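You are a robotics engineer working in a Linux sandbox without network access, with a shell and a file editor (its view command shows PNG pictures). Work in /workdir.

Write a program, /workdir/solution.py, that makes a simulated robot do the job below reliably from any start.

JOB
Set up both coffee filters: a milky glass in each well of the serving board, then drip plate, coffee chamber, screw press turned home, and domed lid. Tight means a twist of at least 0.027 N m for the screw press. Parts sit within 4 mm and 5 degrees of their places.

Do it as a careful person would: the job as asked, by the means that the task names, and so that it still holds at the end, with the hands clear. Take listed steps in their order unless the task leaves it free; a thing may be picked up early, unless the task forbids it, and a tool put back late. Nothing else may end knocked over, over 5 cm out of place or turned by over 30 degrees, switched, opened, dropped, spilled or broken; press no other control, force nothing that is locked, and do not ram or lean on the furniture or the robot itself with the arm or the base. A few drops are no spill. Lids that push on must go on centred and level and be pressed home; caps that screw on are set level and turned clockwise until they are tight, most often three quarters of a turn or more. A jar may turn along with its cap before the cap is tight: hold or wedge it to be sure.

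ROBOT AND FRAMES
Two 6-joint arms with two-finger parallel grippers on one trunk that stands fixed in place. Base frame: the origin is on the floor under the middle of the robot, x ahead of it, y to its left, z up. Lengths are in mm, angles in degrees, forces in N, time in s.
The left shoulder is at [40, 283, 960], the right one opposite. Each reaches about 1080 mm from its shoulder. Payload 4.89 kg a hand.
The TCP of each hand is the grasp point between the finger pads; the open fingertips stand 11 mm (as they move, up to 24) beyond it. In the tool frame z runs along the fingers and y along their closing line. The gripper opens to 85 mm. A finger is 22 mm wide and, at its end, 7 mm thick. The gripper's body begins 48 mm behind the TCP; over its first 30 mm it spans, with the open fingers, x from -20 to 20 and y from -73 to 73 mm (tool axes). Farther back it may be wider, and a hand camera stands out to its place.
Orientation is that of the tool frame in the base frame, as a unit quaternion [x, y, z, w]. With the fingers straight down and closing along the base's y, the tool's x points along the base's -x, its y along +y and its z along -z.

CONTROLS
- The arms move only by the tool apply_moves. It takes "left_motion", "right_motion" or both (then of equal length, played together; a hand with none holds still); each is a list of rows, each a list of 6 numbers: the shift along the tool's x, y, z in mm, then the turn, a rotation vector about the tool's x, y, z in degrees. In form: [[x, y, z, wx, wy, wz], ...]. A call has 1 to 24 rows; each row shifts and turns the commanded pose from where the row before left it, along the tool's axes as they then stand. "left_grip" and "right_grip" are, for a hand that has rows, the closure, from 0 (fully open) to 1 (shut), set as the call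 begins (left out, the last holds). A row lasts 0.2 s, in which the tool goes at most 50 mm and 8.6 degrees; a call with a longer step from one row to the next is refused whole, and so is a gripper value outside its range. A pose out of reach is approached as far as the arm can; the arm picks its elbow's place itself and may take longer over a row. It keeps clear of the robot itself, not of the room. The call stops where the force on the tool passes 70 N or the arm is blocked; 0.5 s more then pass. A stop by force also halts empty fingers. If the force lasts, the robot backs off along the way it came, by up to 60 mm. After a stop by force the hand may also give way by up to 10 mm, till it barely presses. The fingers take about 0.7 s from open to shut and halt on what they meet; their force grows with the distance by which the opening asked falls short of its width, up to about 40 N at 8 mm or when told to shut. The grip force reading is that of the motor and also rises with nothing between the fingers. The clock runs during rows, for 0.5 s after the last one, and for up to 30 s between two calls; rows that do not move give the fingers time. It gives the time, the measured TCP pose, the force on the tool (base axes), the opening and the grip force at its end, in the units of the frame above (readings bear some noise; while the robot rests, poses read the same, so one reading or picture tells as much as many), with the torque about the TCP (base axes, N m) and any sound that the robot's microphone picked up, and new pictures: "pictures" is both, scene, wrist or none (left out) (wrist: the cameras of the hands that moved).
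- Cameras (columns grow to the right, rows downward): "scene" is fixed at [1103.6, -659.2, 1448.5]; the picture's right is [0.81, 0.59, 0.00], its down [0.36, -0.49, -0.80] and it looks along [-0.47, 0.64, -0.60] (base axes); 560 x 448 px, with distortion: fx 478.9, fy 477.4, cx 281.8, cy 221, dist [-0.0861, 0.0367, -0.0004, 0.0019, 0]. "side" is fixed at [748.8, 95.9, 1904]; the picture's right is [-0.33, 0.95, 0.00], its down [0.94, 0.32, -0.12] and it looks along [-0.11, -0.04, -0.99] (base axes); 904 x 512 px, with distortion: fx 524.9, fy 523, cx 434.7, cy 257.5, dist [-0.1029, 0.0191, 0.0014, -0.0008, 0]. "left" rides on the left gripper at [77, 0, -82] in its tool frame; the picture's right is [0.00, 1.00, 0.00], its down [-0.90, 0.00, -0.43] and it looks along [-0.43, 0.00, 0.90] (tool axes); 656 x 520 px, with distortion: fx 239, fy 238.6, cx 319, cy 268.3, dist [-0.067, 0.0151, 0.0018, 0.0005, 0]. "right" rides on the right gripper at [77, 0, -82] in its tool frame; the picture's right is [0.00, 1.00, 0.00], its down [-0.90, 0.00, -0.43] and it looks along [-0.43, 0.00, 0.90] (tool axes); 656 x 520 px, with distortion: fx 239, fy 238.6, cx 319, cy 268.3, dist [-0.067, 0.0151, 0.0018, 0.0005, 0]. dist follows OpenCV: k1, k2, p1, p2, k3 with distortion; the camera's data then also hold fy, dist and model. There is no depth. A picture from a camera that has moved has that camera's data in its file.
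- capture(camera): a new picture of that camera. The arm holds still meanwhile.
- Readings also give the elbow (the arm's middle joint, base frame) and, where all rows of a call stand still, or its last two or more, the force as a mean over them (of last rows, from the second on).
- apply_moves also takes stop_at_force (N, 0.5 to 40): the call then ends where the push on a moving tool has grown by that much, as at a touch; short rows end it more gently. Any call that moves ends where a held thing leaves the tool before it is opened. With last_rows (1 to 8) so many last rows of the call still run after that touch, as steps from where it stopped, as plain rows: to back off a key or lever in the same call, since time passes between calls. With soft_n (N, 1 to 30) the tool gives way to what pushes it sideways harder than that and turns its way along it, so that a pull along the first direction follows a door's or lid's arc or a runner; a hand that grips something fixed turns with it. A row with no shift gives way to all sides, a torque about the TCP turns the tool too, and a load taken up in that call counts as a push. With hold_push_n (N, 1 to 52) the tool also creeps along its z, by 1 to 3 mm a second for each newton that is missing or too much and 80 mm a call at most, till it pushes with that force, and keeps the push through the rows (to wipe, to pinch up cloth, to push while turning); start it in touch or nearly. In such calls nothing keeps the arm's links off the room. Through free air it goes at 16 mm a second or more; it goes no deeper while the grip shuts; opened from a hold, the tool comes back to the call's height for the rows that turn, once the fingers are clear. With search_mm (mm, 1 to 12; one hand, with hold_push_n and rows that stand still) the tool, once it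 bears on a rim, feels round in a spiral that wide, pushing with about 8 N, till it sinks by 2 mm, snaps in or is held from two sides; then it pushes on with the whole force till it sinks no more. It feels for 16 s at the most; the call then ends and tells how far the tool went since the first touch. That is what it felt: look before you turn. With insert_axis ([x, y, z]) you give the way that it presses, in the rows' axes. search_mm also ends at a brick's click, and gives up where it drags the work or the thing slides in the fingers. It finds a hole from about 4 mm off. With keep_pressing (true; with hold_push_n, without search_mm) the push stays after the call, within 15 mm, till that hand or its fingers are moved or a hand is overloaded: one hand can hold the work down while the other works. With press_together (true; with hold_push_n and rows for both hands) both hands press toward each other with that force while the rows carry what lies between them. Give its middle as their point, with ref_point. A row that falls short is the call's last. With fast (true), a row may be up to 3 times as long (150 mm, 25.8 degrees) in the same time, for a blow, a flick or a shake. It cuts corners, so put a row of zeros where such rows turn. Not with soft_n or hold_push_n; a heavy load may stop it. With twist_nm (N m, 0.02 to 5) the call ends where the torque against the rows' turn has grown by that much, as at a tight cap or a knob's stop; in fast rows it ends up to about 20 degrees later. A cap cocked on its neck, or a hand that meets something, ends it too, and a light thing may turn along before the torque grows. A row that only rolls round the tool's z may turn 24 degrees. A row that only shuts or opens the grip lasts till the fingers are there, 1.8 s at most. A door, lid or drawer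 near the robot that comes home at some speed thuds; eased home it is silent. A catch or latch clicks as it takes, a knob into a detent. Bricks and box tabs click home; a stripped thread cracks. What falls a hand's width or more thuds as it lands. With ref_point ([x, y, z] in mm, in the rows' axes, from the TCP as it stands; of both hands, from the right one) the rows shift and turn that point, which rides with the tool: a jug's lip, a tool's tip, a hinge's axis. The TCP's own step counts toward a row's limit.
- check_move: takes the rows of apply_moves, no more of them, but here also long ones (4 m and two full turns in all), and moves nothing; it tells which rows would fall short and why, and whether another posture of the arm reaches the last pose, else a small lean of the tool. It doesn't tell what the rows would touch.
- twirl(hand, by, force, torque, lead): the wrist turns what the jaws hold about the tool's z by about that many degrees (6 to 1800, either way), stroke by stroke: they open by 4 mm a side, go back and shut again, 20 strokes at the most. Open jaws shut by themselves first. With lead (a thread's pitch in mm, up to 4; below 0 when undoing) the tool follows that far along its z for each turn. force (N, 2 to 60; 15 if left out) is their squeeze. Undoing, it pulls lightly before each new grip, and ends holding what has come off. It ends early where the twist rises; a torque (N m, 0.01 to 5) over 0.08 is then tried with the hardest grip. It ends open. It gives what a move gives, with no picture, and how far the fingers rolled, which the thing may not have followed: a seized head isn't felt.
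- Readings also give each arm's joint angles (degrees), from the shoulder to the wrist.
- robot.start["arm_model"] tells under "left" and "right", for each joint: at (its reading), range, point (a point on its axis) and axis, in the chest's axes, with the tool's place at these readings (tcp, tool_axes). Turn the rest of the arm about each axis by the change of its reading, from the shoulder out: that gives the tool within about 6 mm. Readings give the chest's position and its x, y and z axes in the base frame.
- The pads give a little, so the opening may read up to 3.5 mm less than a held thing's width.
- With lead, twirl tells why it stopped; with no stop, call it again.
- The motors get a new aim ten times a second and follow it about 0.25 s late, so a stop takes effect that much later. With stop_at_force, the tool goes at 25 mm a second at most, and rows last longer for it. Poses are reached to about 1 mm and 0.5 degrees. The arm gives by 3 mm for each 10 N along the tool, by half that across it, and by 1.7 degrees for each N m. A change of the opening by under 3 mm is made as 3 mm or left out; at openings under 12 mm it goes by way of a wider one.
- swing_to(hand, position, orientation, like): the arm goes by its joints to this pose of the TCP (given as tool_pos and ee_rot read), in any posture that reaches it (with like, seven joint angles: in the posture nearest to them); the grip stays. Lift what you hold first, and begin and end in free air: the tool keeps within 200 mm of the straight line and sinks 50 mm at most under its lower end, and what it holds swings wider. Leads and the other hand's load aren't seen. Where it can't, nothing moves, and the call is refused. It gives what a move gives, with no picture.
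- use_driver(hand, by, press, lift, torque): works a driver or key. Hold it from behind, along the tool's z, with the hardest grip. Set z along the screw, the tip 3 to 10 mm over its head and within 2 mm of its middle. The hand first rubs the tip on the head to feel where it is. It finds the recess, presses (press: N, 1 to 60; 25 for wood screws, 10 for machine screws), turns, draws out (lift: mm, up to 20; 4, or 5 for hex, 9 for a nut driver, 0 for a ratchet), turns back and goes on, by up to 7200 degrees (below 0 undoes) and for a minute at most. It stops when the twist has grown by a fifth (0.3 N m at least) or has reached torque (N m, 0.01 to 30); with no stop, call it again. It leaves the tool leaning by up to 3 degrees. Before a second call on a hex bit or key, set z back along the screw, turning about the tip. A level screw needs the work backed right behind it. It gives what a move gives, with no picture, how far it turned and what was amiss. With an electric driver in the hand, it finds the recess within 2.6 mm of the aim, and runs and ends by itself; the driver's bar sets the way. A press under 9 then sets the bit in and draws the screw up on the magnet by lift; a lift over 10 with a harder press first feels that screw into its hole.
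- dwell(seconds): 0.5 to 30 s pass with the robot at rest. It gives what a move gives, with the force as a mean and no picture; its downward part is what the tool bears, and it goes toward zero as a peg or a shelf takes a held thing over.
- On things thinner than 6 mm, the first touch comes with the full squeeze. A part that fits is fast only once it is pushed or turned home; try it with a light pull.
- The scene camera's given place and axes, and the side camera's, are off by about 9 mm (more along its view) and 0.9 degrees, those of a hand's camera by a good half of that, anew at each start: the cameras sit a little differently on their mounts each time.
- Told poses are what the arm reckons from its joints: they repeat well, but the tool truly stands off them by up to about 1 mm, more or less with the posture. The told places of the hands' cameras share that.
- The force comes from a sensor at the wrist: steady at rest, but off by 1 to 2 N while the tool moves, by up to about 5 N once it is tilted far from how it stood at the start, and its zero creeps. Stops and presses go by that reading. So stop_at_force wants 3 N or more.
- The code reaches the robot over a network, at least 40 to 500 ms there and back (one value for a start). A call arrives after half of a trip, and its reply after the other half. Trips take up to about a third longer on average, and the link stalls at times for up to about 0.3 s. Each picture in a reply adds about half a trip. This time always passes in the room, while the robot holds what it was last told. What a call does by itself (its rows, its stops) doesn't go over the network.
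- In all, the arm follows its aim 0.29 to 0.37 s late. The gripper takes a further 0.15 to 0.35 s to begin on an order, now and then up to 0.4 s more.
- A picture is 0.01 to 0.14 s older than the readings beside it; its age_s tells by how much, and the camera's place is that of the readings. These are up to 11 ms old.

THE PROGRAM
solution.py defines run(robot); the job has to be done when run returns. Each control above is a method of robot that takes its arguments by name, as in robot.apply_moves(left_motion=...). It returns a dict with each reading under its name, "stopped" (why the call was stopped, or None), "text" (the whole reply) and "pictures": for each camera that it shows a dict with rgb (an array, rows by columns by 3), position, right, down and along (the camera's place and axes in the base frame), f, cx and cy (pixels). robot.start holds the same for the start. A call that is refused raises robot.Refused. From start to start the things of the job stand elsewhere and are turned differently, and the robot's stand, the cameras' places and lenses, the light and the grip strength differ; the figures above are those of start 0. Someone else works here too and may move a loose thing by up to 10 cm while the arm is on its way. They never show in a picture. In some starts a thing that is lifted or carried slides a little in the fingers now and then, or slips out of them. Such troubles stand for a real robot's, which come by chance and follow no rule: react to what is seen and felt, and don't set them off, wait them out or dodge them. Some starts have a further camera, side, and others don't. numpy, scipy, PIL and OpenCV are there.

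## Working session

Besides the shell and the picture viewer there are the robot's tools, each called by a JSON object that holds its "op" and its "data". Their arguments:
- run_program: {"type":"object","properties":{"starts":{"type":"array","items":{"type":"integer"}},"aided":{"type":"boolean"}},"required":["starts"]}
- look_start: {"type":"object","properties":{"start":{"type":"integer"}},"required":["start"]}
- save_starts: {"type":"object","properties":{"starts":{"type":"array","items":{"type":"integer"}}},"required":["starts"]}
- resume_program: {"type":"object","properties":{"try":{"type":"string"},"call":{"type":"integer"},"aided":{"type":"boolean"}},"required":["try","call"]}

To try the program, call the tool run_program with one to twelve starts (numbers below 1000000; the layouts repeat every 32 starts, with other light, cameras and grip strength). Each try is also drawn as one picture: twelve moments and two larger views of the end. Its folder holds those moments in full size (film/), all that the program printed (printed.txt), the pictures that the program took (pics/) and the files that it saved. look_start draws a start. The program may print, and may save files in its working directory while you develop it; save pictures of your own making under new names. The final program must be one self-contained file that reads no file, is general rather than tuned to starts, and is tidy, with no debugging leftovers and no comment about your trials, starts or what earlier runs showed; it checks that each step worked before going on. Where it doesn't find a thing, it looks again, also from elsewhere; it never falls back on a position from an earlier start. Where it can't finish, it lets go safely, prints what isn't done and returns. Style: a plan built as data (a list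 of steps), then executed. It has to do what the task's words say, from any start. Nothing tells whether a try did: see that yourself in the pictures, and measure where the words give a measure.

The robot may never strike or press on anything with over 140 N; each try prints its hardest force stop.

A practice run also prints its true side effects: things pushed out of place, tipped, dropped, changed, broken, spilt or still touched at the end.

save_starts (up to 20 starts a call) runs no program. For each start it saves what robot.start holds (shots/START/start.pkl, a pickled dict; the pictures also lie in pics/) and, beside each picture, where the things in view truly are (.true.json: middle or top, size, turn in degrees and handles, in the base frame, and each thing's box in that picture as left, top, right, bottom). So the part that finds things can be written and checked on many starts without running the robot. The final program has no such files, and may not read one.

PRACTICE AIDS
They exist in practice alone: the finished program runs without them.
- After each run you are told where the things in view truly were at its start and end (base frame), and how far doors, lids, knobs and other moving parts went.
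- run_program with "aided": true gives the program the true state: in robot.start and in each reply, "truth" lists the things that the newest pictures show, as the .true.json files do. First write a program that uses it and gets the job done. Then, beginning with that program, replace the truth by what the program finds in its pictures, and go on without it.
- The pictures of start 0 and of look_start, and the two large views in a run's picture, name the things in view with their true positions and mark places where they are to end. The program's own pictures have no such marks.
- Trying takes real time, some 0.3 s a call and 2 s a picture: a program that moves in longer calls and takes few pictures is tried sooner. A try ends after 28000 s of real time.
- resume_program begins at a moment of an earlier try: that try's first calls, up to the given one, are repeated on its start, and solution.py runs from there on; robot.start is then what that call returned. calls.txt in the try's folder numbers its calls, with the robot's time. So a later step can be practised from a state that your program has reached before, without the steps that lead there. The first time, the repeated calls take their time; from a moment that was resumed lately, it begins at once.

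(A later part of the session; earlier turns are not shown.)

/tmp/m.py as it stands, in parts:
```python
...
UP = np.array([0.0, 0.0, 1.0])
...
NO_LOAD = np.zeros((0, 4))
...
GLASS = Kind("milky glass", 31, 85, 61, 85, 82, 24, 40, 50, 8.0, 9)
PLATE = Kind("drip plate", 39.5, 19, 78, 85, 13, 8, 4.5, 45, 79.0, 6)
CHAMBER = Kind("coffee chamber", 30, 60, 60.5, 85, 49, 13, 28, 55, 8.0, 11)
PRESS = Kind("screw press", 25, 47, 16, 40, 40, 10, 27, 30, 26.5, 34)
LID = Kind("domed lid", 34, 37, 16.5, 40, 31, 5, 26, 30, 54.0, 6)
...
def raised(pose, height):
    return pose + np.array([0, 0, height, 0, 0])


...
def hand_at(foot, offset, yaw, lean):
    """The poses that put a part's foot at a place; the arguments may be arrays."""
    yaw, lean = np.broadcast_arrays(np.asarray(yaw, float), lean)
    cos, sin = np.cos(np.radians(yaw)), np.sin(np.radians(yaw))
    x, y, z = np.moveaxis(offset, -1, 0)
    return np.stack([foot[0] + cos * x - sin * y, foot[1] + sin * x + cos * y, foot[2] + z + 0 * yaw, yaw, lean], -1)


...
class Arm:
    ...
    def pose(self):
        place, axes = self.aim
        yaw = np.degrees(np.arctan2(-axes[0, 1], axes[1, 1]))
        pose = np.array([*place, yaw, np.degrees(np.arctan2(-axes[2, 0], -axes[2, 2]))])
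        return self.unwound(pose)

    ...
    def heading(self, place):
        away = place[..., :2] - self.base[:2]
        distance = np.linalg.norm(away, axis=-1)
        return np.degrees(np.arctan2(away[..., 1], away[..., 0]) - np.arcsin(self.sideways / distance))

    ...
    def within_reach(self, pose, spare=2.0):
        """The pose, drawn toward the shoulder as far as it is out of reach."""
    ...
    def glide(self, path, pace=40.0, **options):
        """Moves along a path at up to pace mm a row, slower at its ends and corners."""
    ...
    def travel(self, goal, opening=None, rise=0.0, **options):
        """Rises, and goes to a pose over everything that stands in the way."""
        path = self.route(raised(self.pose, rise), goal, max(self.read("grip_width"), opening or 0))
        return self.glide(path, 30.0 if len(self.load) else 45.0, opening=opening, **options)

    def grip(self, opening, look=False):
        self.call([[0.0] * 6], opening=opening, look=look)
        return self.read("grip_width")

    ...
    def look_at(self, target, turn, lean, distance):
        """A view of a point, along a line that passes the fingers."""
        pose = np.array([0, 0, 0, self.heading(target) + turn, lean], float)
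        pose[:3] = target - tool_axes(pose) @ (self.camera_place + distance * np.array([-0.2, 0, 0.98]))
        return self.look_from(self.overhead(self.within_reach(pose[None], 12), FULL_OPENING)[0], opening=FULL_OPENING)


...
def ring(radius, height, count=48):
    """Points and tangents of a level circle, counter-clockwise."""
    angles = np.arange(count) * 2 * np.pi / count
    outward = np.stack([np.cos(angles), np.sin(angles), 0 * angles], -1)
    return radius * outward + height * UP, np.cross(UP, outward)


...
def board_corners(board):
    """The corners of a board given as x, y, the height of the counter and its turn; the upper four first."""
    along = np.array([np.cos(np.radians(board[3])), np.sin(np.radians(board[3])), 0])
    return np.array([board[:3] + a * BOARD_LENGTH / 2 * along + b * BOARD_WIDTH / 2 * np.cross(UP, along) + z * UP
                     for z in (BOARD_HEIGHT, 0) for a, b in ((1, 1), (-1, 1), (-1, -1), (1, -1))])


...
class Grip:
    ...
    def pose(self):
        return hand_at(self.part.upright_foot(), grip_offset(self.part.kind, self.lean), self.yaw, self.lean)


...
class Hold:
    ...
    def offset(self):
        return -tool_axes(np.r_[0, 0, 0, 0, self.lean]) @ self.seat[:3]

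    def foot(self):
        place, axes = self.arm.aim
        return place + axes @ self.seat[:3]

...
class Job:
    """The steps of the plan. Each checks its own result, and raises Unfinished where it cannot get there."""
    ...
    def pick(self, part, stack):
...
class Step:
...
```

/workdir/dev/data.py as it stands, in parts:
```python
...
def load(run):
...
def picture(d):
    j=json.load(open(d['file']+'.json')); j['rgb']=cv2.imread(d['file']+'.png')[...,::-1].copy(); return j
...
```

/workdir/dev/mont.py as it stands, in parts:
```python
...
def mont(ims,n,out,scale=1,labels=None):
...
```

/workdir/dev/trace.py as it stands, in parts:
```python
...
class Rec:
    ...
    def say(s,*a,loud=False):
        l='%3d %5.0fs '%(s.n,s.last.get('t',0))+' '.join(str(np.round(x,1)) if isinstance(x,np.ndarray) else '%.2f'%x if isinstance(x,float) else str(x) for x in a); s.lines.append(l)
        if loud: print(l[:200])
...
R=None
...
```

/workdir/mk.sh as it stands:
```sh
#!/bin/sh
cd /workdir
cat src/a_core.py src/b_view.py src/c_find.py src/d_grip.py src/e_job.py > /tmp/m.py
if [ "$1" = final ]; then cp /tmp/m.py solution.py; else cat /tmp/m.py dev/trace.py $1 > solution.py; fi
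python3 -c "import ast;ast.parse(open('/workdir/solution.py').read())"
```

```bash
cd /workdir; cat > dev/calls.py <<'E'
import pickle,numpy as np,sys
np.set_printoptions(suppress=True,precision=1,linewidth=200)
from scipy.spatial.transform import Rotation as Ro
run,a,b=sys.argv[1],int(sys.argv[2]),int(sys.argv[3]); name=sys.argv[4] if len(sys.argv)>4 else ''
L=pickle.load(open(f'/workdir/runs/{run}/log.pkl','rb'))
for e in L:
    r=e['reply']
    if a<=e['n']<=b and 'left_tool_pos' in r and e['n']:
        sd='left' if 'left_motion' in e['args'] or e['args'].get('hand')=='left' else 'right'
        A=Ro.from_quat(r[sd+'_ee_rot']).as_matrix()
        yaw=np.degrees(np.arctan2(-A[0,1],A[1,1])); lean=np.degrees(np.arctan2(-A[2,0],-A[2,2]))
        T=[([int(x) for x in t['centre']],t['tilt']) for t in (r.get('truth') or []) if name and name in t['name']]
        print(e['n'],'%.0fs'%r['t'],e['tag'][-26:],sd[0],len(e['args'].get(sd+'_motion',[])),r[sd+'_tool_pos'],'%.0f %.0f'%(yaw,lean),'w',r[sd+'_grip_width'],r[sd+'_grip_force'],r[sd+'_contact_force'],'STOP' if r['stopped'] else '',T if e['pics'] else '')
E
python3 dev/calls.py 019_start9 31 42 glass; grep -h "max rss" runs/019_*/trace.txt; python3 - <<'E'
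import pickle,numpy as np
L=pickle.load(open('/workdir/runs/019_start9/log.pkl','rb'))
e=L[36]; print(e['reply']['text']); print(np.round(e['args']['left_motion'],1))
print([t for t in L[-4]['reply'].get('truth',[]) if 'glass' in t['name']])
E
echo; python3 dev/calls.py 016_start6 20 60 glass | grep -B4 -A4 STOP | grep -v lower | head -30
```

```text
31 127s ck/reach_for/make_way/park r 14 [430.6, -378.5, 1059.7] 0 -0 w 85.2 0.0 [-0.8, 1.2, 0.7]  
32 130s o/pick/reach_for/look_from l 15 [836.8, 210.1, 946.0] -5 -0 w 85.2 0.1 [-0.6, -0.5, 0.2]  [([837, 209, 842], 0), ([806, -19, 850], 0), ([950, 315, 848], 0)]
33 132s rt/carry_to/pick/reach_for l 3 [836.3, 209.6, 935.7] -6 -0 w 85.2 0.1 [-0.2, -0.1, 0.1]  [([837, 209, 842], 0), ([806, -19, 850], 0), ([950, 315, 848], 0)]
34 136s rt/carry_to/pick/reach_for l 14 [837.5, 209.8, 876.7] -5 -0 w 85.2 0.1 [-0.1, -0.2, 0.7]  [([837, 209, 842], 0), ([806, -19, 850], 0), ([950, 315, 848], 0)]
35 138s et_part/carry_to/pick/grip l 1 [837.6, 209.7, 876.9] -5 -0 w 60.5 39.8 [0.2, -0.2, 0.7]  [([837, 209, 842], 0), ([806, -19, 850], 0), ([950, 315, 848], 0)]
36 142s o/put/sight_seat/look_from l 10 [873.3, 98.0, 929.2] -14 0 w 0.0 31.5 [0.0, -0.4, -0.1] STOP [([897, 61, 828], 87), ([806, -19, 850], 0)]
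37 144s ry_to/recover/release/grip l 1 [873.3, 98.0, 929.2] -14 0 w 81.5 0.0 [0.1, -0.3, -0.1]  
38 146s o/recover/release/withdraw l 6 [873.2, 98.2, 989.1] -14 0 w 81.5 0.1 [0.2, -0.4, -0.3]  
39 147s o/recover/release/withdraw l 3 [872.3, 98.5, 1003.9] -14 0 w 85.2 0.0 [-0.2, -0.4, -0.6]  [([897, 61, 828], 87), ([806, -19, 850], 0)]
40 149s r/search/look_at/look_from l 6 [911.7, 106.8, 1012.5] -12 10 w 85.2 0.0 [0.2, 0.0, 0.3]  [([897, 61, 828], 87), ([806, -19, 850], 0)]
41 151s r/search/look_at/look_from l 6 [853.1, 170.8, 1012.2] -8 10 w 85.2 0.0 [-0.3, -0.7, 0.4]  [([897, 61, 828], 87), ([806, -19, 850], 0), ([950, 315, 848], 0)]
42 154s r/search/look_at/look_from l 7 [783.7, 102.6, 1012.7] -14 10 w 85.2 0.0 [0.3, 0.1, 0.4]  [([897, 61, 828], 87), ([806, -19, 850], 0)]
293   682s max rss MB 402 cpu 48.44
268   655s max rss MB 407 cpu 45.97
283   756s max rss MB 408 cpu 47.71
274   681s max rss MB 405 cpu 47.78
265   621s max rss MB 403 cpu 46.12
 48   180s max rss MB 398 cpu 44.08
t: 142.1
left_tool_pos: [873.3, 98.0, 929.2]
left_ee_rot: [0.121, 0.993, 0.0, 0.001]
left_contact_force: [0.0, -0.4, -0.1]
left_ft_torque: [0.06, 0.0, -0.01]
left_grip_width: 0.0
left_grip_force: 31.5
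left_joint angles: [12.8, 61.1, 0.0, 28.1, 89.3, 90.0, -1.1]
left_elbow: [421.1, 331.0, 1165.0]
right_tool_pos: [431.1, -378.3, 1059.9]
right_ee_rot: [-0.001, 1.0, -0.002, -0.001]
right_contact_force: [-0.6, 1.4, 0.2]
right_ft_torque: [-0.19, -0.07, -0.02]
right_grip_width: 85.2
right_grip_force: 0.1
right_joint angles: [-14.5, -19.0, 0.0, 117.8, 98.7, 90.2, -14.6]
right_elbow: [-71.9, -379.0, 1362.0]
left joints allow a turn about the tool's z of: [170.0, -170.0]
chest position: [-0.1, 0.1, 959.9]
chest axes: [[1.0, 0.0, 0.0], [0.0, 1.0, 0.0], [0.0, 0.0, 1.0]]
stopped in row 9 (left hand): the held thing left the tool; the commanded pose is now the measured one
[[ -0.    0.   -7.3   0.1  -0.   -0. ]
 [ -0.    0.  -14.5   0.    0.    0. ]
 [ -6.1 -13.8  -9.2   0.    0.    1.1]
 [-10.8 -23.3  -4.7   0.    0.    1.9]
 [-11.5 -22.8  -5.4   0.    0.    1.8]
 [-12.2 -22.4  -5.4   0.    0.    1.8]
 [ -8.6 -14.7  -3.6   0.    0.    1.2]
 [ -4.5  -7.3  -1.8   0.    0.    0.6]
 [  0.    0.    0.    0.    0.    0. ]
 [  0.    0.    0.    0.    0.    0. ]]
[{'name': 'milky glass', 'centre': [897.0, 61.0, 828.0], 'size': [62.0, 62.0, 85.0], 'yaw': -140.0, 'tilt': 87, 'foot_top_z': [789.0, 867.0]}, {'name': 'milky glass', 'centre': [806.0, -19.0, 850.0], 'size': [62.0, 62.0, 85.0], 'yaw': -86.0, 'tilt': 0, 'foot_top_z': [808.0, 893.0]}, {'name': 'juice glass', 'centre': [950.0, 315.0, 848.0], 'size': [68.0, 65.0, 95.0], 'yaw': -90.0, 'tilt': 0, 'foot_top_z': [800.0, 895.0]}]

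24 107s et_part/carry_to/pick/grip r 1 [747.3, -219.6, 877.8] 5 0 w 59.9 44.8 [0.0, -0.6, 0.2]  [([831, 122, 842], 0), ([748, -220, 843], 0)]
25 110s o/put/sight_seat/look_from r 11 [873.8, -117.3, 929.2] 13 -0 w 59.9 45.1 [0.1, -0.2, -2.1]  [([831, 122, 842], 0), ([875, -117, 894], 0)]
29 119s part/carry_to/release/grip r 1 [804.2, -118.3, 885.9] 12 0 w 81.2 0.1 [0.1, 0.2, 0.1]  
30 120s /carry_to/release/withdraw r 6 [803.9, -118.9, 945.9] 12 0 w 81.2 0.1 [0.0, 0.2, -0.8]  
31 122s /carry_to/release/withdraw r 3 [803.7, -119.1, 961.0] 12 0 w 85.1 0.0 [0.4, 0.1, -0.5]  [([831, 122, 842], 0), ([805, -119, 850], 0)]
32 126s ck/reach_for/make_way/park r 13 [431.3, -377.4, 1122.2] 0 -0 w 85.1 0.1 [0.1, 0.6, -0.7]  
33 130s o/pick/reach_for/look_from l 16 [831.6, 123.3, 947.8] -11 0 w 85.1 0.1 [-0.3, -0.3, 0.2]  [([831, 122, 842], 0), ([805, -119, 850], 0), ([950, 215, 848], 0)]
34 132s rt/carry_to/pick/reach_for l 3 [831.2, 122.5, 936.2] -12 0 w 85.1 0.1 [-0.3, -0.1, 0.4]  [([831, 122, 842], 0), ([805, -119, 850], 0), ([950, 215, 848], 0)]
35 135s rt/carry_to/pick/reach_for l 14 [830.7, 121.5, 877.3] -12 0 w 85.1 0.0 [0.1, 0.1, 0.5]  [([831, 122, 842], 0), ([805, -119, 850], 0), ([950, 215, 848], 0)]
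36 138s et_part/carry_to/pick/grip l 1 [830.6, 121.6, 877.5] -12 0 w 61.2 44.8 [-0.6, -0.1, 0.6]  [([831, 122, 842], 0), ([805, -119, 850], 0), ([950, 215, 848], 0)]
37 140s o/put/sight_seat/look_from l 9 [854.0, 33.7, 925.8] -19 -0 w 28.4 2.0 [-0.5, 0.1, 0.2] STOP [([838, 91, 842], 0), ([805, -119, 850], 0)]
38 142s ry_to/recover/release/grip l 1 [854.0, 33.9, 925.8] -19 -0 w 81.2 0.0 [0.1, -0.1, 0.3]  
39 144s o/recover/release/withdraw l 6 [851.0, 34.8, 986.2] -19 -0 w 81.2 0.0 [-0.3, 0.5, 0.0]  
40 145s o/recover/release/withdraw l 3 [847.0, 37.3, 1001.0] -19 -0 w 85.1 0.0 [0.0, -0.4, 0.1]  [([838, 91, 842], 0), ([805, -119, 850], 0)]
41 147s r/search/look_at/look_from l 6 [886.9, 47.0, 1012.5] -16 10 w 85.1 0.0 [-0.5, 0.0, 0.0]  [([838, 91, 842], 0), ([805, -119, 850], 0)]
--
48 166s et_part/carry_to/pick/grip l 1 [838.3, 91.3, 877.8] -44 -0 w 61.2 44.5 [-0.9, -0.1, 0.9]  [([838, 91, 842], 0), ([805, -119, 850], 0), ([950, 215, 848], 0)]
49 169s o/put/sight_seat/look_from l 8 [858.8, 17.8, 929.3] -35 0 w 61.2 44.6 [0.0, 0.2, -1.5]  [([859, 18, 894], 1), ([805, -119, 850], 0)]
53 177s part/carry_to/release/grip l 1 [804.8, -1.8, 885.8] -36 -0 w 81.5 0.2 [-0.3, -0.4, 0.2]  
54 179s /carry_to/release/withdraw l 6 [804.4, -1.9, 945.7] -36 -0 w 81.5 0.1 [0.0, 0.4, -0.4]  
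55 180s /carry_to/release/withdraw l 3 [804.3, -1.8, 960.8] -36 -0 w 85.1 0.0 [0.1, 0.1, -0.3]  [([804, -1, 850], 0), ([805, -119, 850], 0)]
56 184s ck/reach_for/make_way/park l 15 [429.8, 377.6, 1121.8] -0 0 w 85.1 0.1 [0.1, 0.1, -0.1]  
```

```bash
cd /workdir; cat > /tmp/q2.py <<'E'
import sys; sys.path[:0]=['dev']
from data import *; from mont import mont
L,P=load('runs/019_start9')
Q=[p for p in P if p['n']>=35][:9]
mont([picture(p)['rgb'] for p in Q],3,'v/a.png',0.75,[p['n'] for p in Q])
E
python3 /tmp/q2.py
```

```text
(no output)
```

View /workdir/v/a.png

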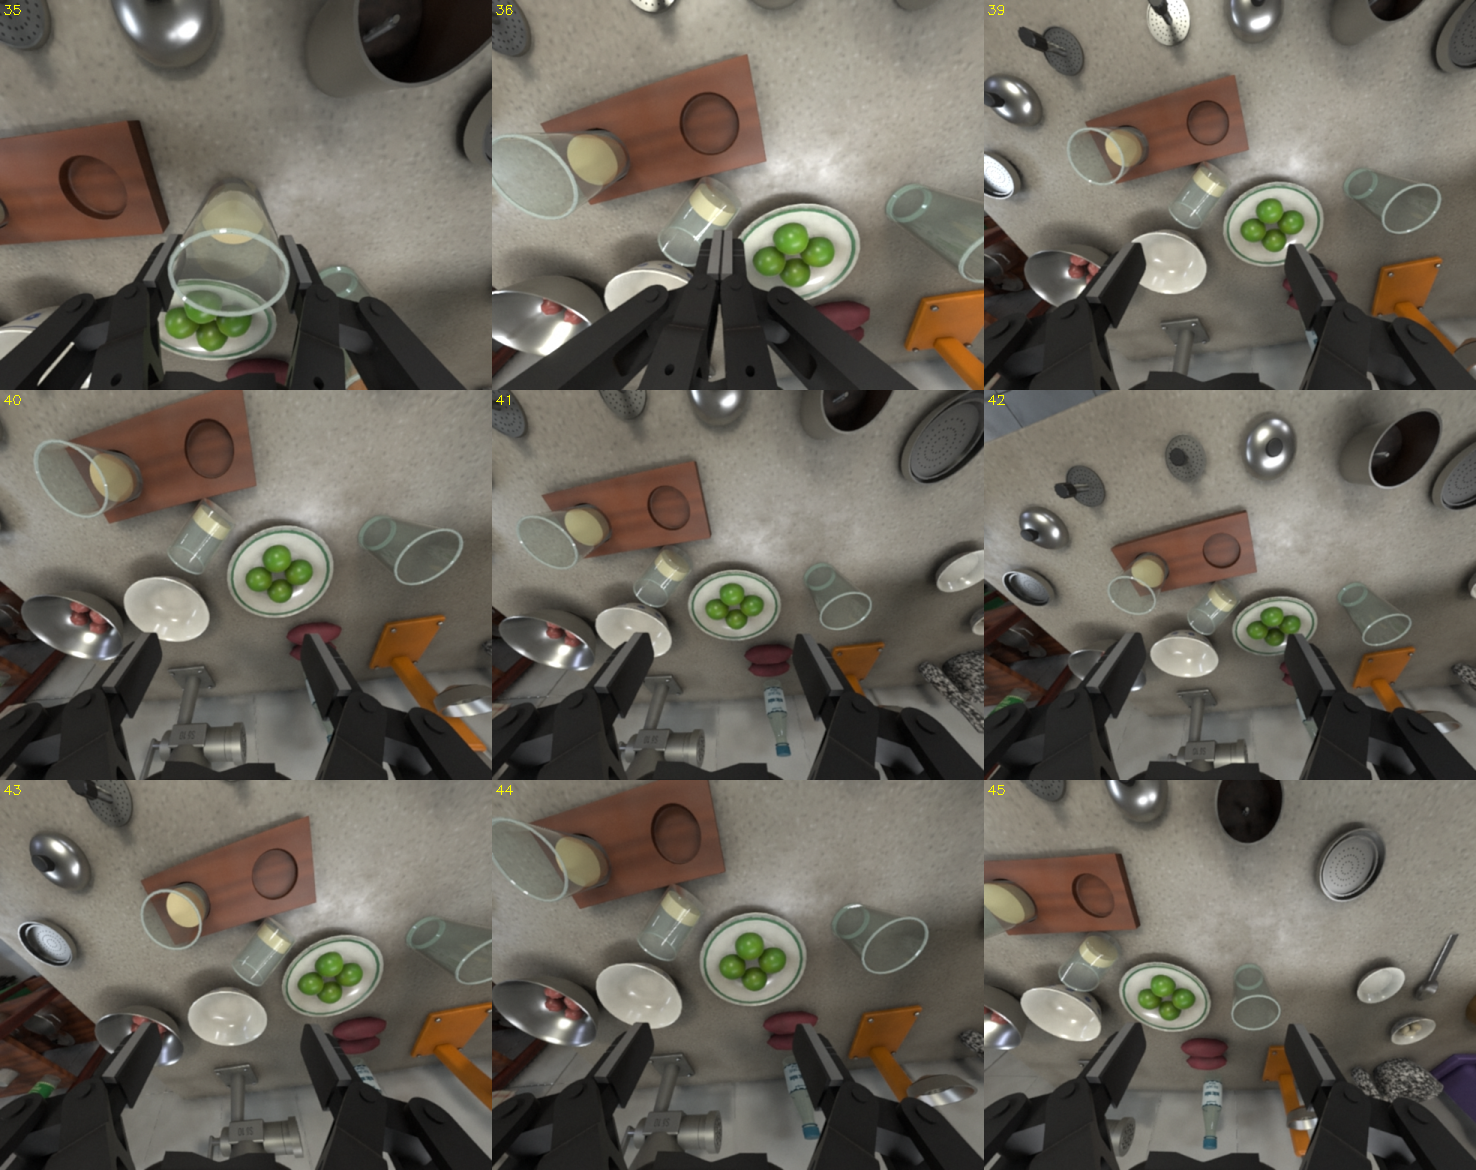

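{"op": "run_program", "data": {"starts": [13,14,15,32,33,34], "aided": true}}

```text
start 13: the program ran to its end; ended at 742 s after 278 calls; force stops 0; side effects: none; picture: runs/020_start13/film.png
truly, at the start (base frame, mm): milky glass middle [861.0, 189.0, 842.0], turned 154.0 degrees; drip plate middle [869.0, 293.0, 809.0], turned -174.0 degrees; coffee chamber middle [744.0, 311.0, 830.0], turned -102.0 degrees; domed lid middle [721.0, 131.0, 818.0], turned 5.0 degrees; milky glass middle [869.0, -181.0, 842.0], turned -123.0 degrees; drip plate middle [874.0, -330.0, 809.0], turned -73.0 degrees; coffee chamber middle [747.0, -304.0, 830.0], turned -38.0 degrees; domed lid middle [736.0, -178.0, 818.0], turned 149.0 degrees; screw press middle [751.0, 41.0, 823.0], turned -144.0 degrees; screw press middle [732.0, -78.0, 823.0], turned -44.0 degrees; juice glass middle [1000.0, 265.0, 848.0], turned -90.0 degrees; sauce dish middle [1010.0, 500.0, 813.0], turned -90.0 degrees; spoon drawer middle [853.0, 520.0, 689.0], slid to 0.0 (shut 0.0, open 315.0)
truly, at the end (base frame, mm): milky glass middle [855.0, 48.0, 850.0], turned 143.0 degrees; drip plate middle [854.0, 48.0, 896.0], turned 7.0 degrees; coffee chamber middle [855.0, 47.0, 925.0], turned 79.0 degrees; domed lid middle [854.0, 48.0, 968.0], turned 2.0 degrees; milky glass middle [855.0, -68.0, 850.0], turned -117.0 degrees; drip plate middle [856.0, -67.0, 896.0], turned -123.0 degrees; coffee chamber middle [856.0, -69.0, 925.0], turned -92.0 degrees; domed lid middle [856.0, -69.0, 968.0], turned 155.0 degrees; screw press middle [855.0, 47.0, 940.0], turned 61.0 degrees; screw press middle [856.0, -69.0, 940.0], turned -99.0 degrees
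truly, parts that move: spoon drawer slides from 0 (shut) to 315 (open) mm: 0 at the start, 0 to 0 on the way, 0 at the end; utensil drawer slides from 0 (shut) to 315 (open) mm: 0 at the start, 0 to 0 on the way, 0 at the end
Both filters are set up.

start 14: the program ran to its end; ended at 721 s after 268 calls; force stops 0; side effects: none; picture: runs/020_start14/film.png
truly, at the start (base frame, mm): milky glass middle [701.0, 351.0, 842.0], turned 17.0 degrees; drip plate middle [811.0, 224.0, 809.0], turned -25.0 degrees; coffee chamber middle [674.0, 202.0, 830.0], turned -148.0 degrees; domed lid middle [674.0, 56.0, 818.0], turned -55.0 degrees; milky glass middle [841.0, -238.0, 842.0], turned -79.0 degrees; drip plate middle [845.0, -340.0, 809.0], turned -103.0 degrees; coffee chamber middle [700.0, -348.0, 830.0], turned -177.0 degrees; domed lid middle [645.0, -232.0, 818.0], turned -2.0 degrees; screw press middle [754.0, -226.0, 823.0], turned -102.0 degrees; screw press middle [674.0, -80.0, 823.0], turned -160.0 degrees; serving board middle [805.0, -60.0, 809.0], turned -90.0 degrees; juice glass middle [950.0, 215.0, 848.0], turned -90.0 degrees; pork piece middle [972.0, -310.0, 824.0], turned -90.0 degrees; pork bowl middle [1000.0, -310.0, 833.0], turned -90.0 degrees; pork piece middle [999.0, -284.0, 825.0], turned 180.0 degrees; pork piece middle [1000.0, -339.0, 824.0], turned 0.0 degrees
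truly, at the end (base frame, mm): milky glass middle [804.0, -3.0, 850.0], turned 8.0 degrees; drip plate middle [805.0, -3.0, 896.0], turned -119.0 degrees; coffee chamber middle [806.0, -2.0, 925.0], turned 116.0 degrees; domed lid middle [806.0, -2.0, 968.0], turned -56.0 degrees; milky glass middle [806.0, -119.0, 850.0], turned -72.0 degrees; drip plate middle [806.0, -119.0, 896.0], turned 148.0 degrees; coffee chamber middle [806.0, -119.0, 925.0], turned 74.0 degrees; domed lid middle [806.0, -119.0, 968.0], turned 5.0 degrees; screw press middle [806.0, -119.0, 940.0], turned 153.0 degrees; screw press middle [806.0, -2.0, 940.0], turned 114.0 degrees
truly, parts that move: utensil drawer slides from 0 (shut) to 315 (open) mm: 0 at the start, 0 to 0 on the way, 0 at the end; spoon drawer slides from 0 (shut) to 315 (open) mm: 0 at the start, 0 to 0 on the way, 0 at the end
 37   158s    support milky glass 0.25 true [ 1.2 -0.1 -4.1] 1
 37   158s    SLID [-1.  -0.  -1.7 -0. ] 0.55
 38   161s    support milky glass 0.47 true [ 0.8 -0.4 -4.6] 1
Both filters are set up.

start 15: the program ran to its end; ended at 736 s after 278 calls; force stops 0; side effects: none; picture: runs/020_start15/film.png
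truly, at the start (base frame, mm): milky glass middle [806.0, 106.0, 842.0], turned -115.0 degrees; drip plate middle [626.0, 299.0, 809.0], turned 59.0 degrees; coffee chamber middle [805.0, 347.0, 830.0], turned -60.0 degrees; domed lid middle [692.0, 182.0, 818.0], turned -59.0 degrees; milky glass middle [836.0, -224.0, 842.0], turned -101.0 degrees; drip plate middle [829.0, -371.0, 809.0], turned 80.0 degrees; coffee chamber middle [648.0, -381.0, 830.0], turned -3.0 degrees; domed lid middle [683.0, -270.0, 818.0], turned 52.0 degrees; screw press middle [698.0, 7.0, 823.0], turned -158.0 degrees; screw press middle [654.0, -84.0, 823.0], turned 72.0 degrees; serving board middle [805.0, -60.0, 809.0], turned -90.0 degrees; pork piece middle [972.0, -310.0, 824.0], turned -90.0 degrees; pork piece middle [999.0, -284.0, 825.0], turned 180.0 degrees; pork bowl middle [1000.0, -310.0, 833.0], turned -90.0 degrees; utensil drawer middle [803.0, -80.0, 689.0], slid to 0.0 (shut 0.0, open 315.0); pork piece middle [1000.0, -339.0, 824.0], turned 0.0 degrees
truly, at the end (base frame, mm): milky glass middle [805.0, -2.0, 850.0], turned -124.0 degrees; drip plate middle [806.0, -2.0, 896.0], turned -113.0 degrees; coffee chamber middle [805.0, -2.0, 925.0], turned 122.0 degrees; domed lid middle [805.0, -2.0, 968.0], turned -70.0 degrees; milky glass middle [806.0, -118.0, 850.0], turned -94.0 degrees; drip plate middle [805.0, -119.0, 896.0], turned 13.0 degrees; coffee chamber middle [805.0, -118.0, 925.0], turned -66.0 degrees; domed lid middle [805.0, -118.0, 968.0], turned 62.0 degrees; screw press middle [805.0, -2.0, 940.0], turned 42.0 degrees; screw press middle [805.0, -118.0, 940.0], turned 0.0 degrees
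truly, parts that move: utensil drawer slides from 0 (shut) to 315 (open) mm: 0 at the start, 0 to 0 on the way, 0 at the end; spoon drawer slides from 0 (shut) to 315 (open) mm: 0 at the start, 0 to 0 on the way, 0 at the end
Both filters are set up.

start 32: the program ran to its end; ended at 713 s after 272 calls; force stops 0; side effects: none; picture: runs/020_start32/film.png
truly, at the start (base frame, mm): milky glass middle [752.0, 178.0, 842.0], turned -2.0 degrees; drip plate middle [885.0, 375.0, 809.0], turned 99.0 degrees; coffee chamber middle [722.0, 335.0, 830.0], turned -16.0 degrees; domed lid middle [899.0, 199.0, 818.0], turned 177.0 degrees; milky glass middle [715.0, -110.0, 842.0], turned -57.0 degrees; drip plate middle [834.0, -310.0, 809.0], turned 38.0 degrees; coffee chamber middle [704.0, -320.0, 830.0], turned -93.0 degrees; domed lid middle [709.0, -213.0, 818.0], turned 77.0 degrees; screw press middle [740.0, -4.0, 823.0], turned 11.0 degrees; screw press middle [753.0, 88.0, 823.0], turned 11.0 degrees; serving board middle [855.0, -10.0, 809.0], turned -90.0 degrees
truly, at the end (base frame, mm): milky glass middle [854.0, 46.0, 850.0], turned -11.0 degrees; drip plate middle [854.0, 46.0, 896.0], turned 44.0 degrees; coffee chamber middle [854.0, 45.0, 925.0], turned -70.0 degrees; domed lid middle [855.0, 47.0, 968.0], turned 171.0 degrees; milky glass middle [855.0, -69.0, 850.0], turned -58.0 degrees; drip plate middle [854.0, -68.0, 896.0], turned 16.0 degrees; coffee chamber middle [855.0, -69.0, 925.0], turned -114.0 degrees; domed lid middle [854.0, -69.0, 968.0], turned 86.0 degrees; screw press middle [855.0, -69.0, 940.0], turned -20.0 degrees; screw press middle [854.0, 45.0, 940.0], turned -38.0 degrees
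truly, parts that move: utensil drawer slides from 0 (shut) to 315 (open) mm: 0 at the start, 0 to 0 on the way, 0 at the end; spoon drawer slides from 0 (shut) to 315 (open) mm: 0 at the start, 0 to 0 on the way, 0 at the end
Both filters are set up.

start 33: the program ran to its end; ended at 692 s after 279 calls; force stops 0; side effects: none; picture: runs/020_start33/film.png
truly, at the start (base frame, mm): milky glass middle [807.0, -146.0, 842.0], turned 22.0 degrees; drip plate middle [947.0, -36.0, 809.0], turned -16.0 degrees; coffee chamber middle [1026.0, -167.0, 830.0], turned 34.0 degrees; domed lid middle [740.0, -26.0, 818.0], turned 170.0 degrees; milky glass middle [448.0, -186.0, 842.0], turned 104.0 degrees; drip plate middle [332.0, -175.0, 809.0], turned 171.0 degrees; coffee chamber middle [347.0, -48.0, 830.0], turned -14.0 degrees; domed lid middle [478.0, -78.0, 818.0], turned 80.0 degrees; screw press middle [896.0, -199.0, 823.0], turned 18.0 degrees; screw press middle [643.0, -42.0, 823.0], turned -42.0 degrees; mixing bowl middle [570.0, -350.0, 827.0], turned -180.0 degrees; pork piece middle [417.0, -349.0, 825.0], turned 90.0 degrees; pork piece middle [390.0, -378.0, 824.0], turned 0.0 degrees; pork bowl middle [390.0, -350.0, 833.0], turned -180.0 degrees; pork piece middle [390.0, -322.0, 824.0], turned -180.0 degrees; pork piece middle [362.0, -350.0, 824.0], turned -90.0 degrees
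truly, at the end (base frame, mm): milky glass middle [700.0, -154.0, 850.0], turned 21.0 degrees; drip plate middle [700.0, -155.0, 896.0], turned -133.0 degrees; coffee chamber middle [699.0, -155.0, 925.0], turned -62.0 degrees; domed lid middle [699.0, -155.0, 968.0], turned 155.0 degrees; milky glass middle [584.0, -154.0, 850.0], turned 115.0 degrees; drip plate middle [583.0, -156.0, 896.0], turned 174.0 degrees; coffee chamber middle [583.0, -156.0, 925.0], turned -6.0 degrees; domed lid middle [583.0, -156.0, 968.0], turned 80.0 degrees; screw press middle [699.0, -155.0, 940.0], turned -76.0 degrees; screw press middle [583.0, -156.0, 940.0], turned -49.0 degrees; pork piece middle [417.0, -349.0, 825.0], turned 90.0 degrees; pork bowl middle [390.0, -350.0, 833.0], turned -180.0 degrees; pork piece middle [390.0, -378.0, 824.0], turned 0.0 degrees; pork piece middle [390.0, -322.0, 824.0], turned -180.0 degrees; pork piece middle [362.0, -350.0, 824.0], turned -90.0 degrees; mixing bowl middle [570.0, -350.0, 827.0], turned -180.0 degrees
truly, parts that move: utensil drawer slides from 0 (shut) to 315 (open) mm: 0 at the start, 0 to 0 on the way, 0 at the end; spoon drawer slides from 0 (shut) to 315 (open) mm: 0 at the start, 0 to 0 on the way, 0 at the end
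 24   115s    support milky glass 0.22 true [0.8 0.  2.8] 0
 24   115s    SLID [ 0.1  0.   1.6 -0.7] 0.89
 32   134s   MOVED milky glass [ 808.  -147.2  799.7] [ 893.6 -130.8  799.7] err [ 1.6 -0.8  0.2] tilt 0
 32   134s   reach False right cost 0.00 [ 893.6 -130.8  876.5   10.4    0. ]
 37   150s    support milky glass 0.41 true [ 0.2  0.  -0.7] 0
 37   150s    SLID [ 0.8  0.  -1.2 -0.2] 0.74
 82   267s    again coffee chamber None [1026.9 -168.4  799.7] err [ 0.9 -1.4 -0.3] tilt 0
 83   269s   reach False right cost 45.29 [1024.5 -168.7  854.1    6.9   25. ]
 86   277s    again coffee chamber None [1026.6 -168.4  799.7] err [ 0.6 -1.4 -0.3] tilt 0
Both filters are set up.

start 34: the program ran to its end; ended at 751 s after 281 calls; force stops 0; side effects: none; picture: runs/020_start34/film.png
truly, at the start (base frame, mm): milky glass middle [892.0, 227.0, 842.0], turned -102.0 degrees; drip plate middle [824.0, 347.0, 809.0], turned 61.0 degrees; coffee chamber middle [708.0, 349.0, 830.0], turned 28.0 degrees; domed lid middle [718.0, 133.0, 818.0], turned -56.0 degrees; milky glass middle [891.0, -202.0, 842.0], turned -100.0 degrees; drip plate middle [888.0, -325.0, 809.0], turned 170.0 degrees; coffee chamber middle [725.0, -310.0, 830.0], turned 151.0 degrees; domed lid middle [792.0, -175.0, 818.0], turned -162.0 degrees; screw press middle [712.0, -52.0, 823.0], turned -160.0 degrees; screw press middle [729.0, 31.0, 823.0], turned 96.0 degrees; serving board middle [855.0, -10.0, 809.0], turned -90.0 degrees; juice glass middle [1000.0, 265.0, 848.0], turned -90.0 degrees
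truly, at the end (base frame, mm): milky glass middle [855.0, 48.0, 850.0], turned -115.0 degrees; drip plate middle [856.0, 49.0, 896.0], turned -10.0 degrees; coffee chamber middle [856.0, 48.0, 925.0], turned -45.0 degrees; domed lid middle [857.0, 48.0, 968.0], turned -60.0 degrees; milky glass middle [855.0, -68.0, 850.0], turned -93.0 degrees; drip plate middle [855.0, -70.0, 896.0], turned -180.0 degrees; coffee chamber middle [855.0, -69.0, 925.0], turned 160.0 degrees; domed lid middle [854.0, -69.0, 968.0], turned -155.0 degrees; screw press middle [855.0, -69.0, 940.0], turned -158.0 degrees; screw press middle [856.0, 48.0, 940.0], turned 50.0 degrees
truly, parts that move: utensil drawer slides from 0 (shut) to 315 (open) mm: 0 at the start, 0 to 0 on the way, 0 at the end; spoon drawer slides from 0 (shut) to 315 (open) mm: 0 at the start, 0 to 0 on the way, 0 at the end
 94   310s    again screw press None [712.7 -50.1 799.5] err [-16.3 -81.1  -0. ] tilt 0
 95   312s   reach False right cost 10.00 [711.2 -50.6 853.8  19.2  10. ]
 96   313s   MOVED screw press [712.7 -50.1 799.5] [ 688.5 -144.   799.5] err [-0.5  2.  -0. ] tilt 0
 96   313s   reach False right cost 10.00 [ 686.9 -144.5  853.8   19.3   10. ]
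183   515s    support screw press 0.49 true [0.9 0.2 0.9] 0
Both filters are set up.
```

```bash
cd /workdir; cat > dev/x_drop.py <<'E'

def _drop(job,kind,mode):
    rng=np.random.default_rng(int(job.board[0]*1000)%9973+R.n)
    part=[p for p in job.world.loose if p.kind is kind][0]
    try: job.pick(part,job.world.stacks[0])
    except Unfinished as e: R.say('skip',e,loud=True); return
    hold=job.hold; arm=hold.arm
    if mode=='edge':
        c=board_corners(job.board)[:4]; best=None
        for _ in range(30):
            i=rng.integers(4); t=c[i]+rng.random()*(c[(i+1)%4]-c[i]); t=t+(t-job.board[:3])/np.linalg.norm(t-job.board[:3])*rng.uniform(0,8)*[1,1,0]
            d=min([np.linalg.norm(t[:2]-o[:2]) for o in job.dropped]+[120])-0.1*np.linalg.norm(t-part.foot)
            if best is None or d>best[0]: best=d,t
        goal=hand_at(best[1]+rng.uniform(15,50)*UP,hold.offset,arm.heading(best[1]),hold.lean)
        arm.travel(arm.within_reach(goal),rise=30)
    else:
        p=raised(arm.pose,60); arm.glide([p],20)
        p[3]=arm.heading(p)+rng.uniform(-70,70); p[4]=hold.lean+55; arm.glide([arm.within_reach(p)],20)
        p[2]-=arm.pose[2]-job.world.top-max(hold.offset[2],60)-5; arm.glide([arm.within_reach(p)],10)
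    at=np.r_[hold.foot()[:2],job.world.top]
    job.hold=None; arm.load=NO_LOAD; arm.grip(85); arm.glide([arm.within_reach(raised(arm.pose,70))],20)
    job.dropped.append(at); job.world.clutter=np.vstack([job.world.clutter,[*at[:2],60,at[2]+90]])
    for spot in at+ring(70,0,4)[0]: arm.look_at(np.r_[max(spot[0],arm.base[0]+240),spot[1:]],0,10,300)
    t=min([t for t in R.truth if t['name']==kind.name] or [dict(centre=at,tilt=None)],key=lambda t:np.linalg.norm(t['centre']-at))
    R.say('dropped',kind.name,mode,at,t['centre'],t['tilt'],loud=True)
Job.dropped=[]
_mp=_make_plan
_make_plan=lambda:_mp()[:3]+[Step('drop %s %s'%(k.name,m),_drop,(k,m)) for k,m in((GLASS,'edge'),(CHAMBER,'edge'),(PRESS,'edge'),(PLATE,'edge'),(LID,'edge'),(GLASS,'lay'),(CHAMBER,'lay'),(PRESS,'lay'))]
E
./mk.sh dev/x_drop.py
```

```text
(no output)
```

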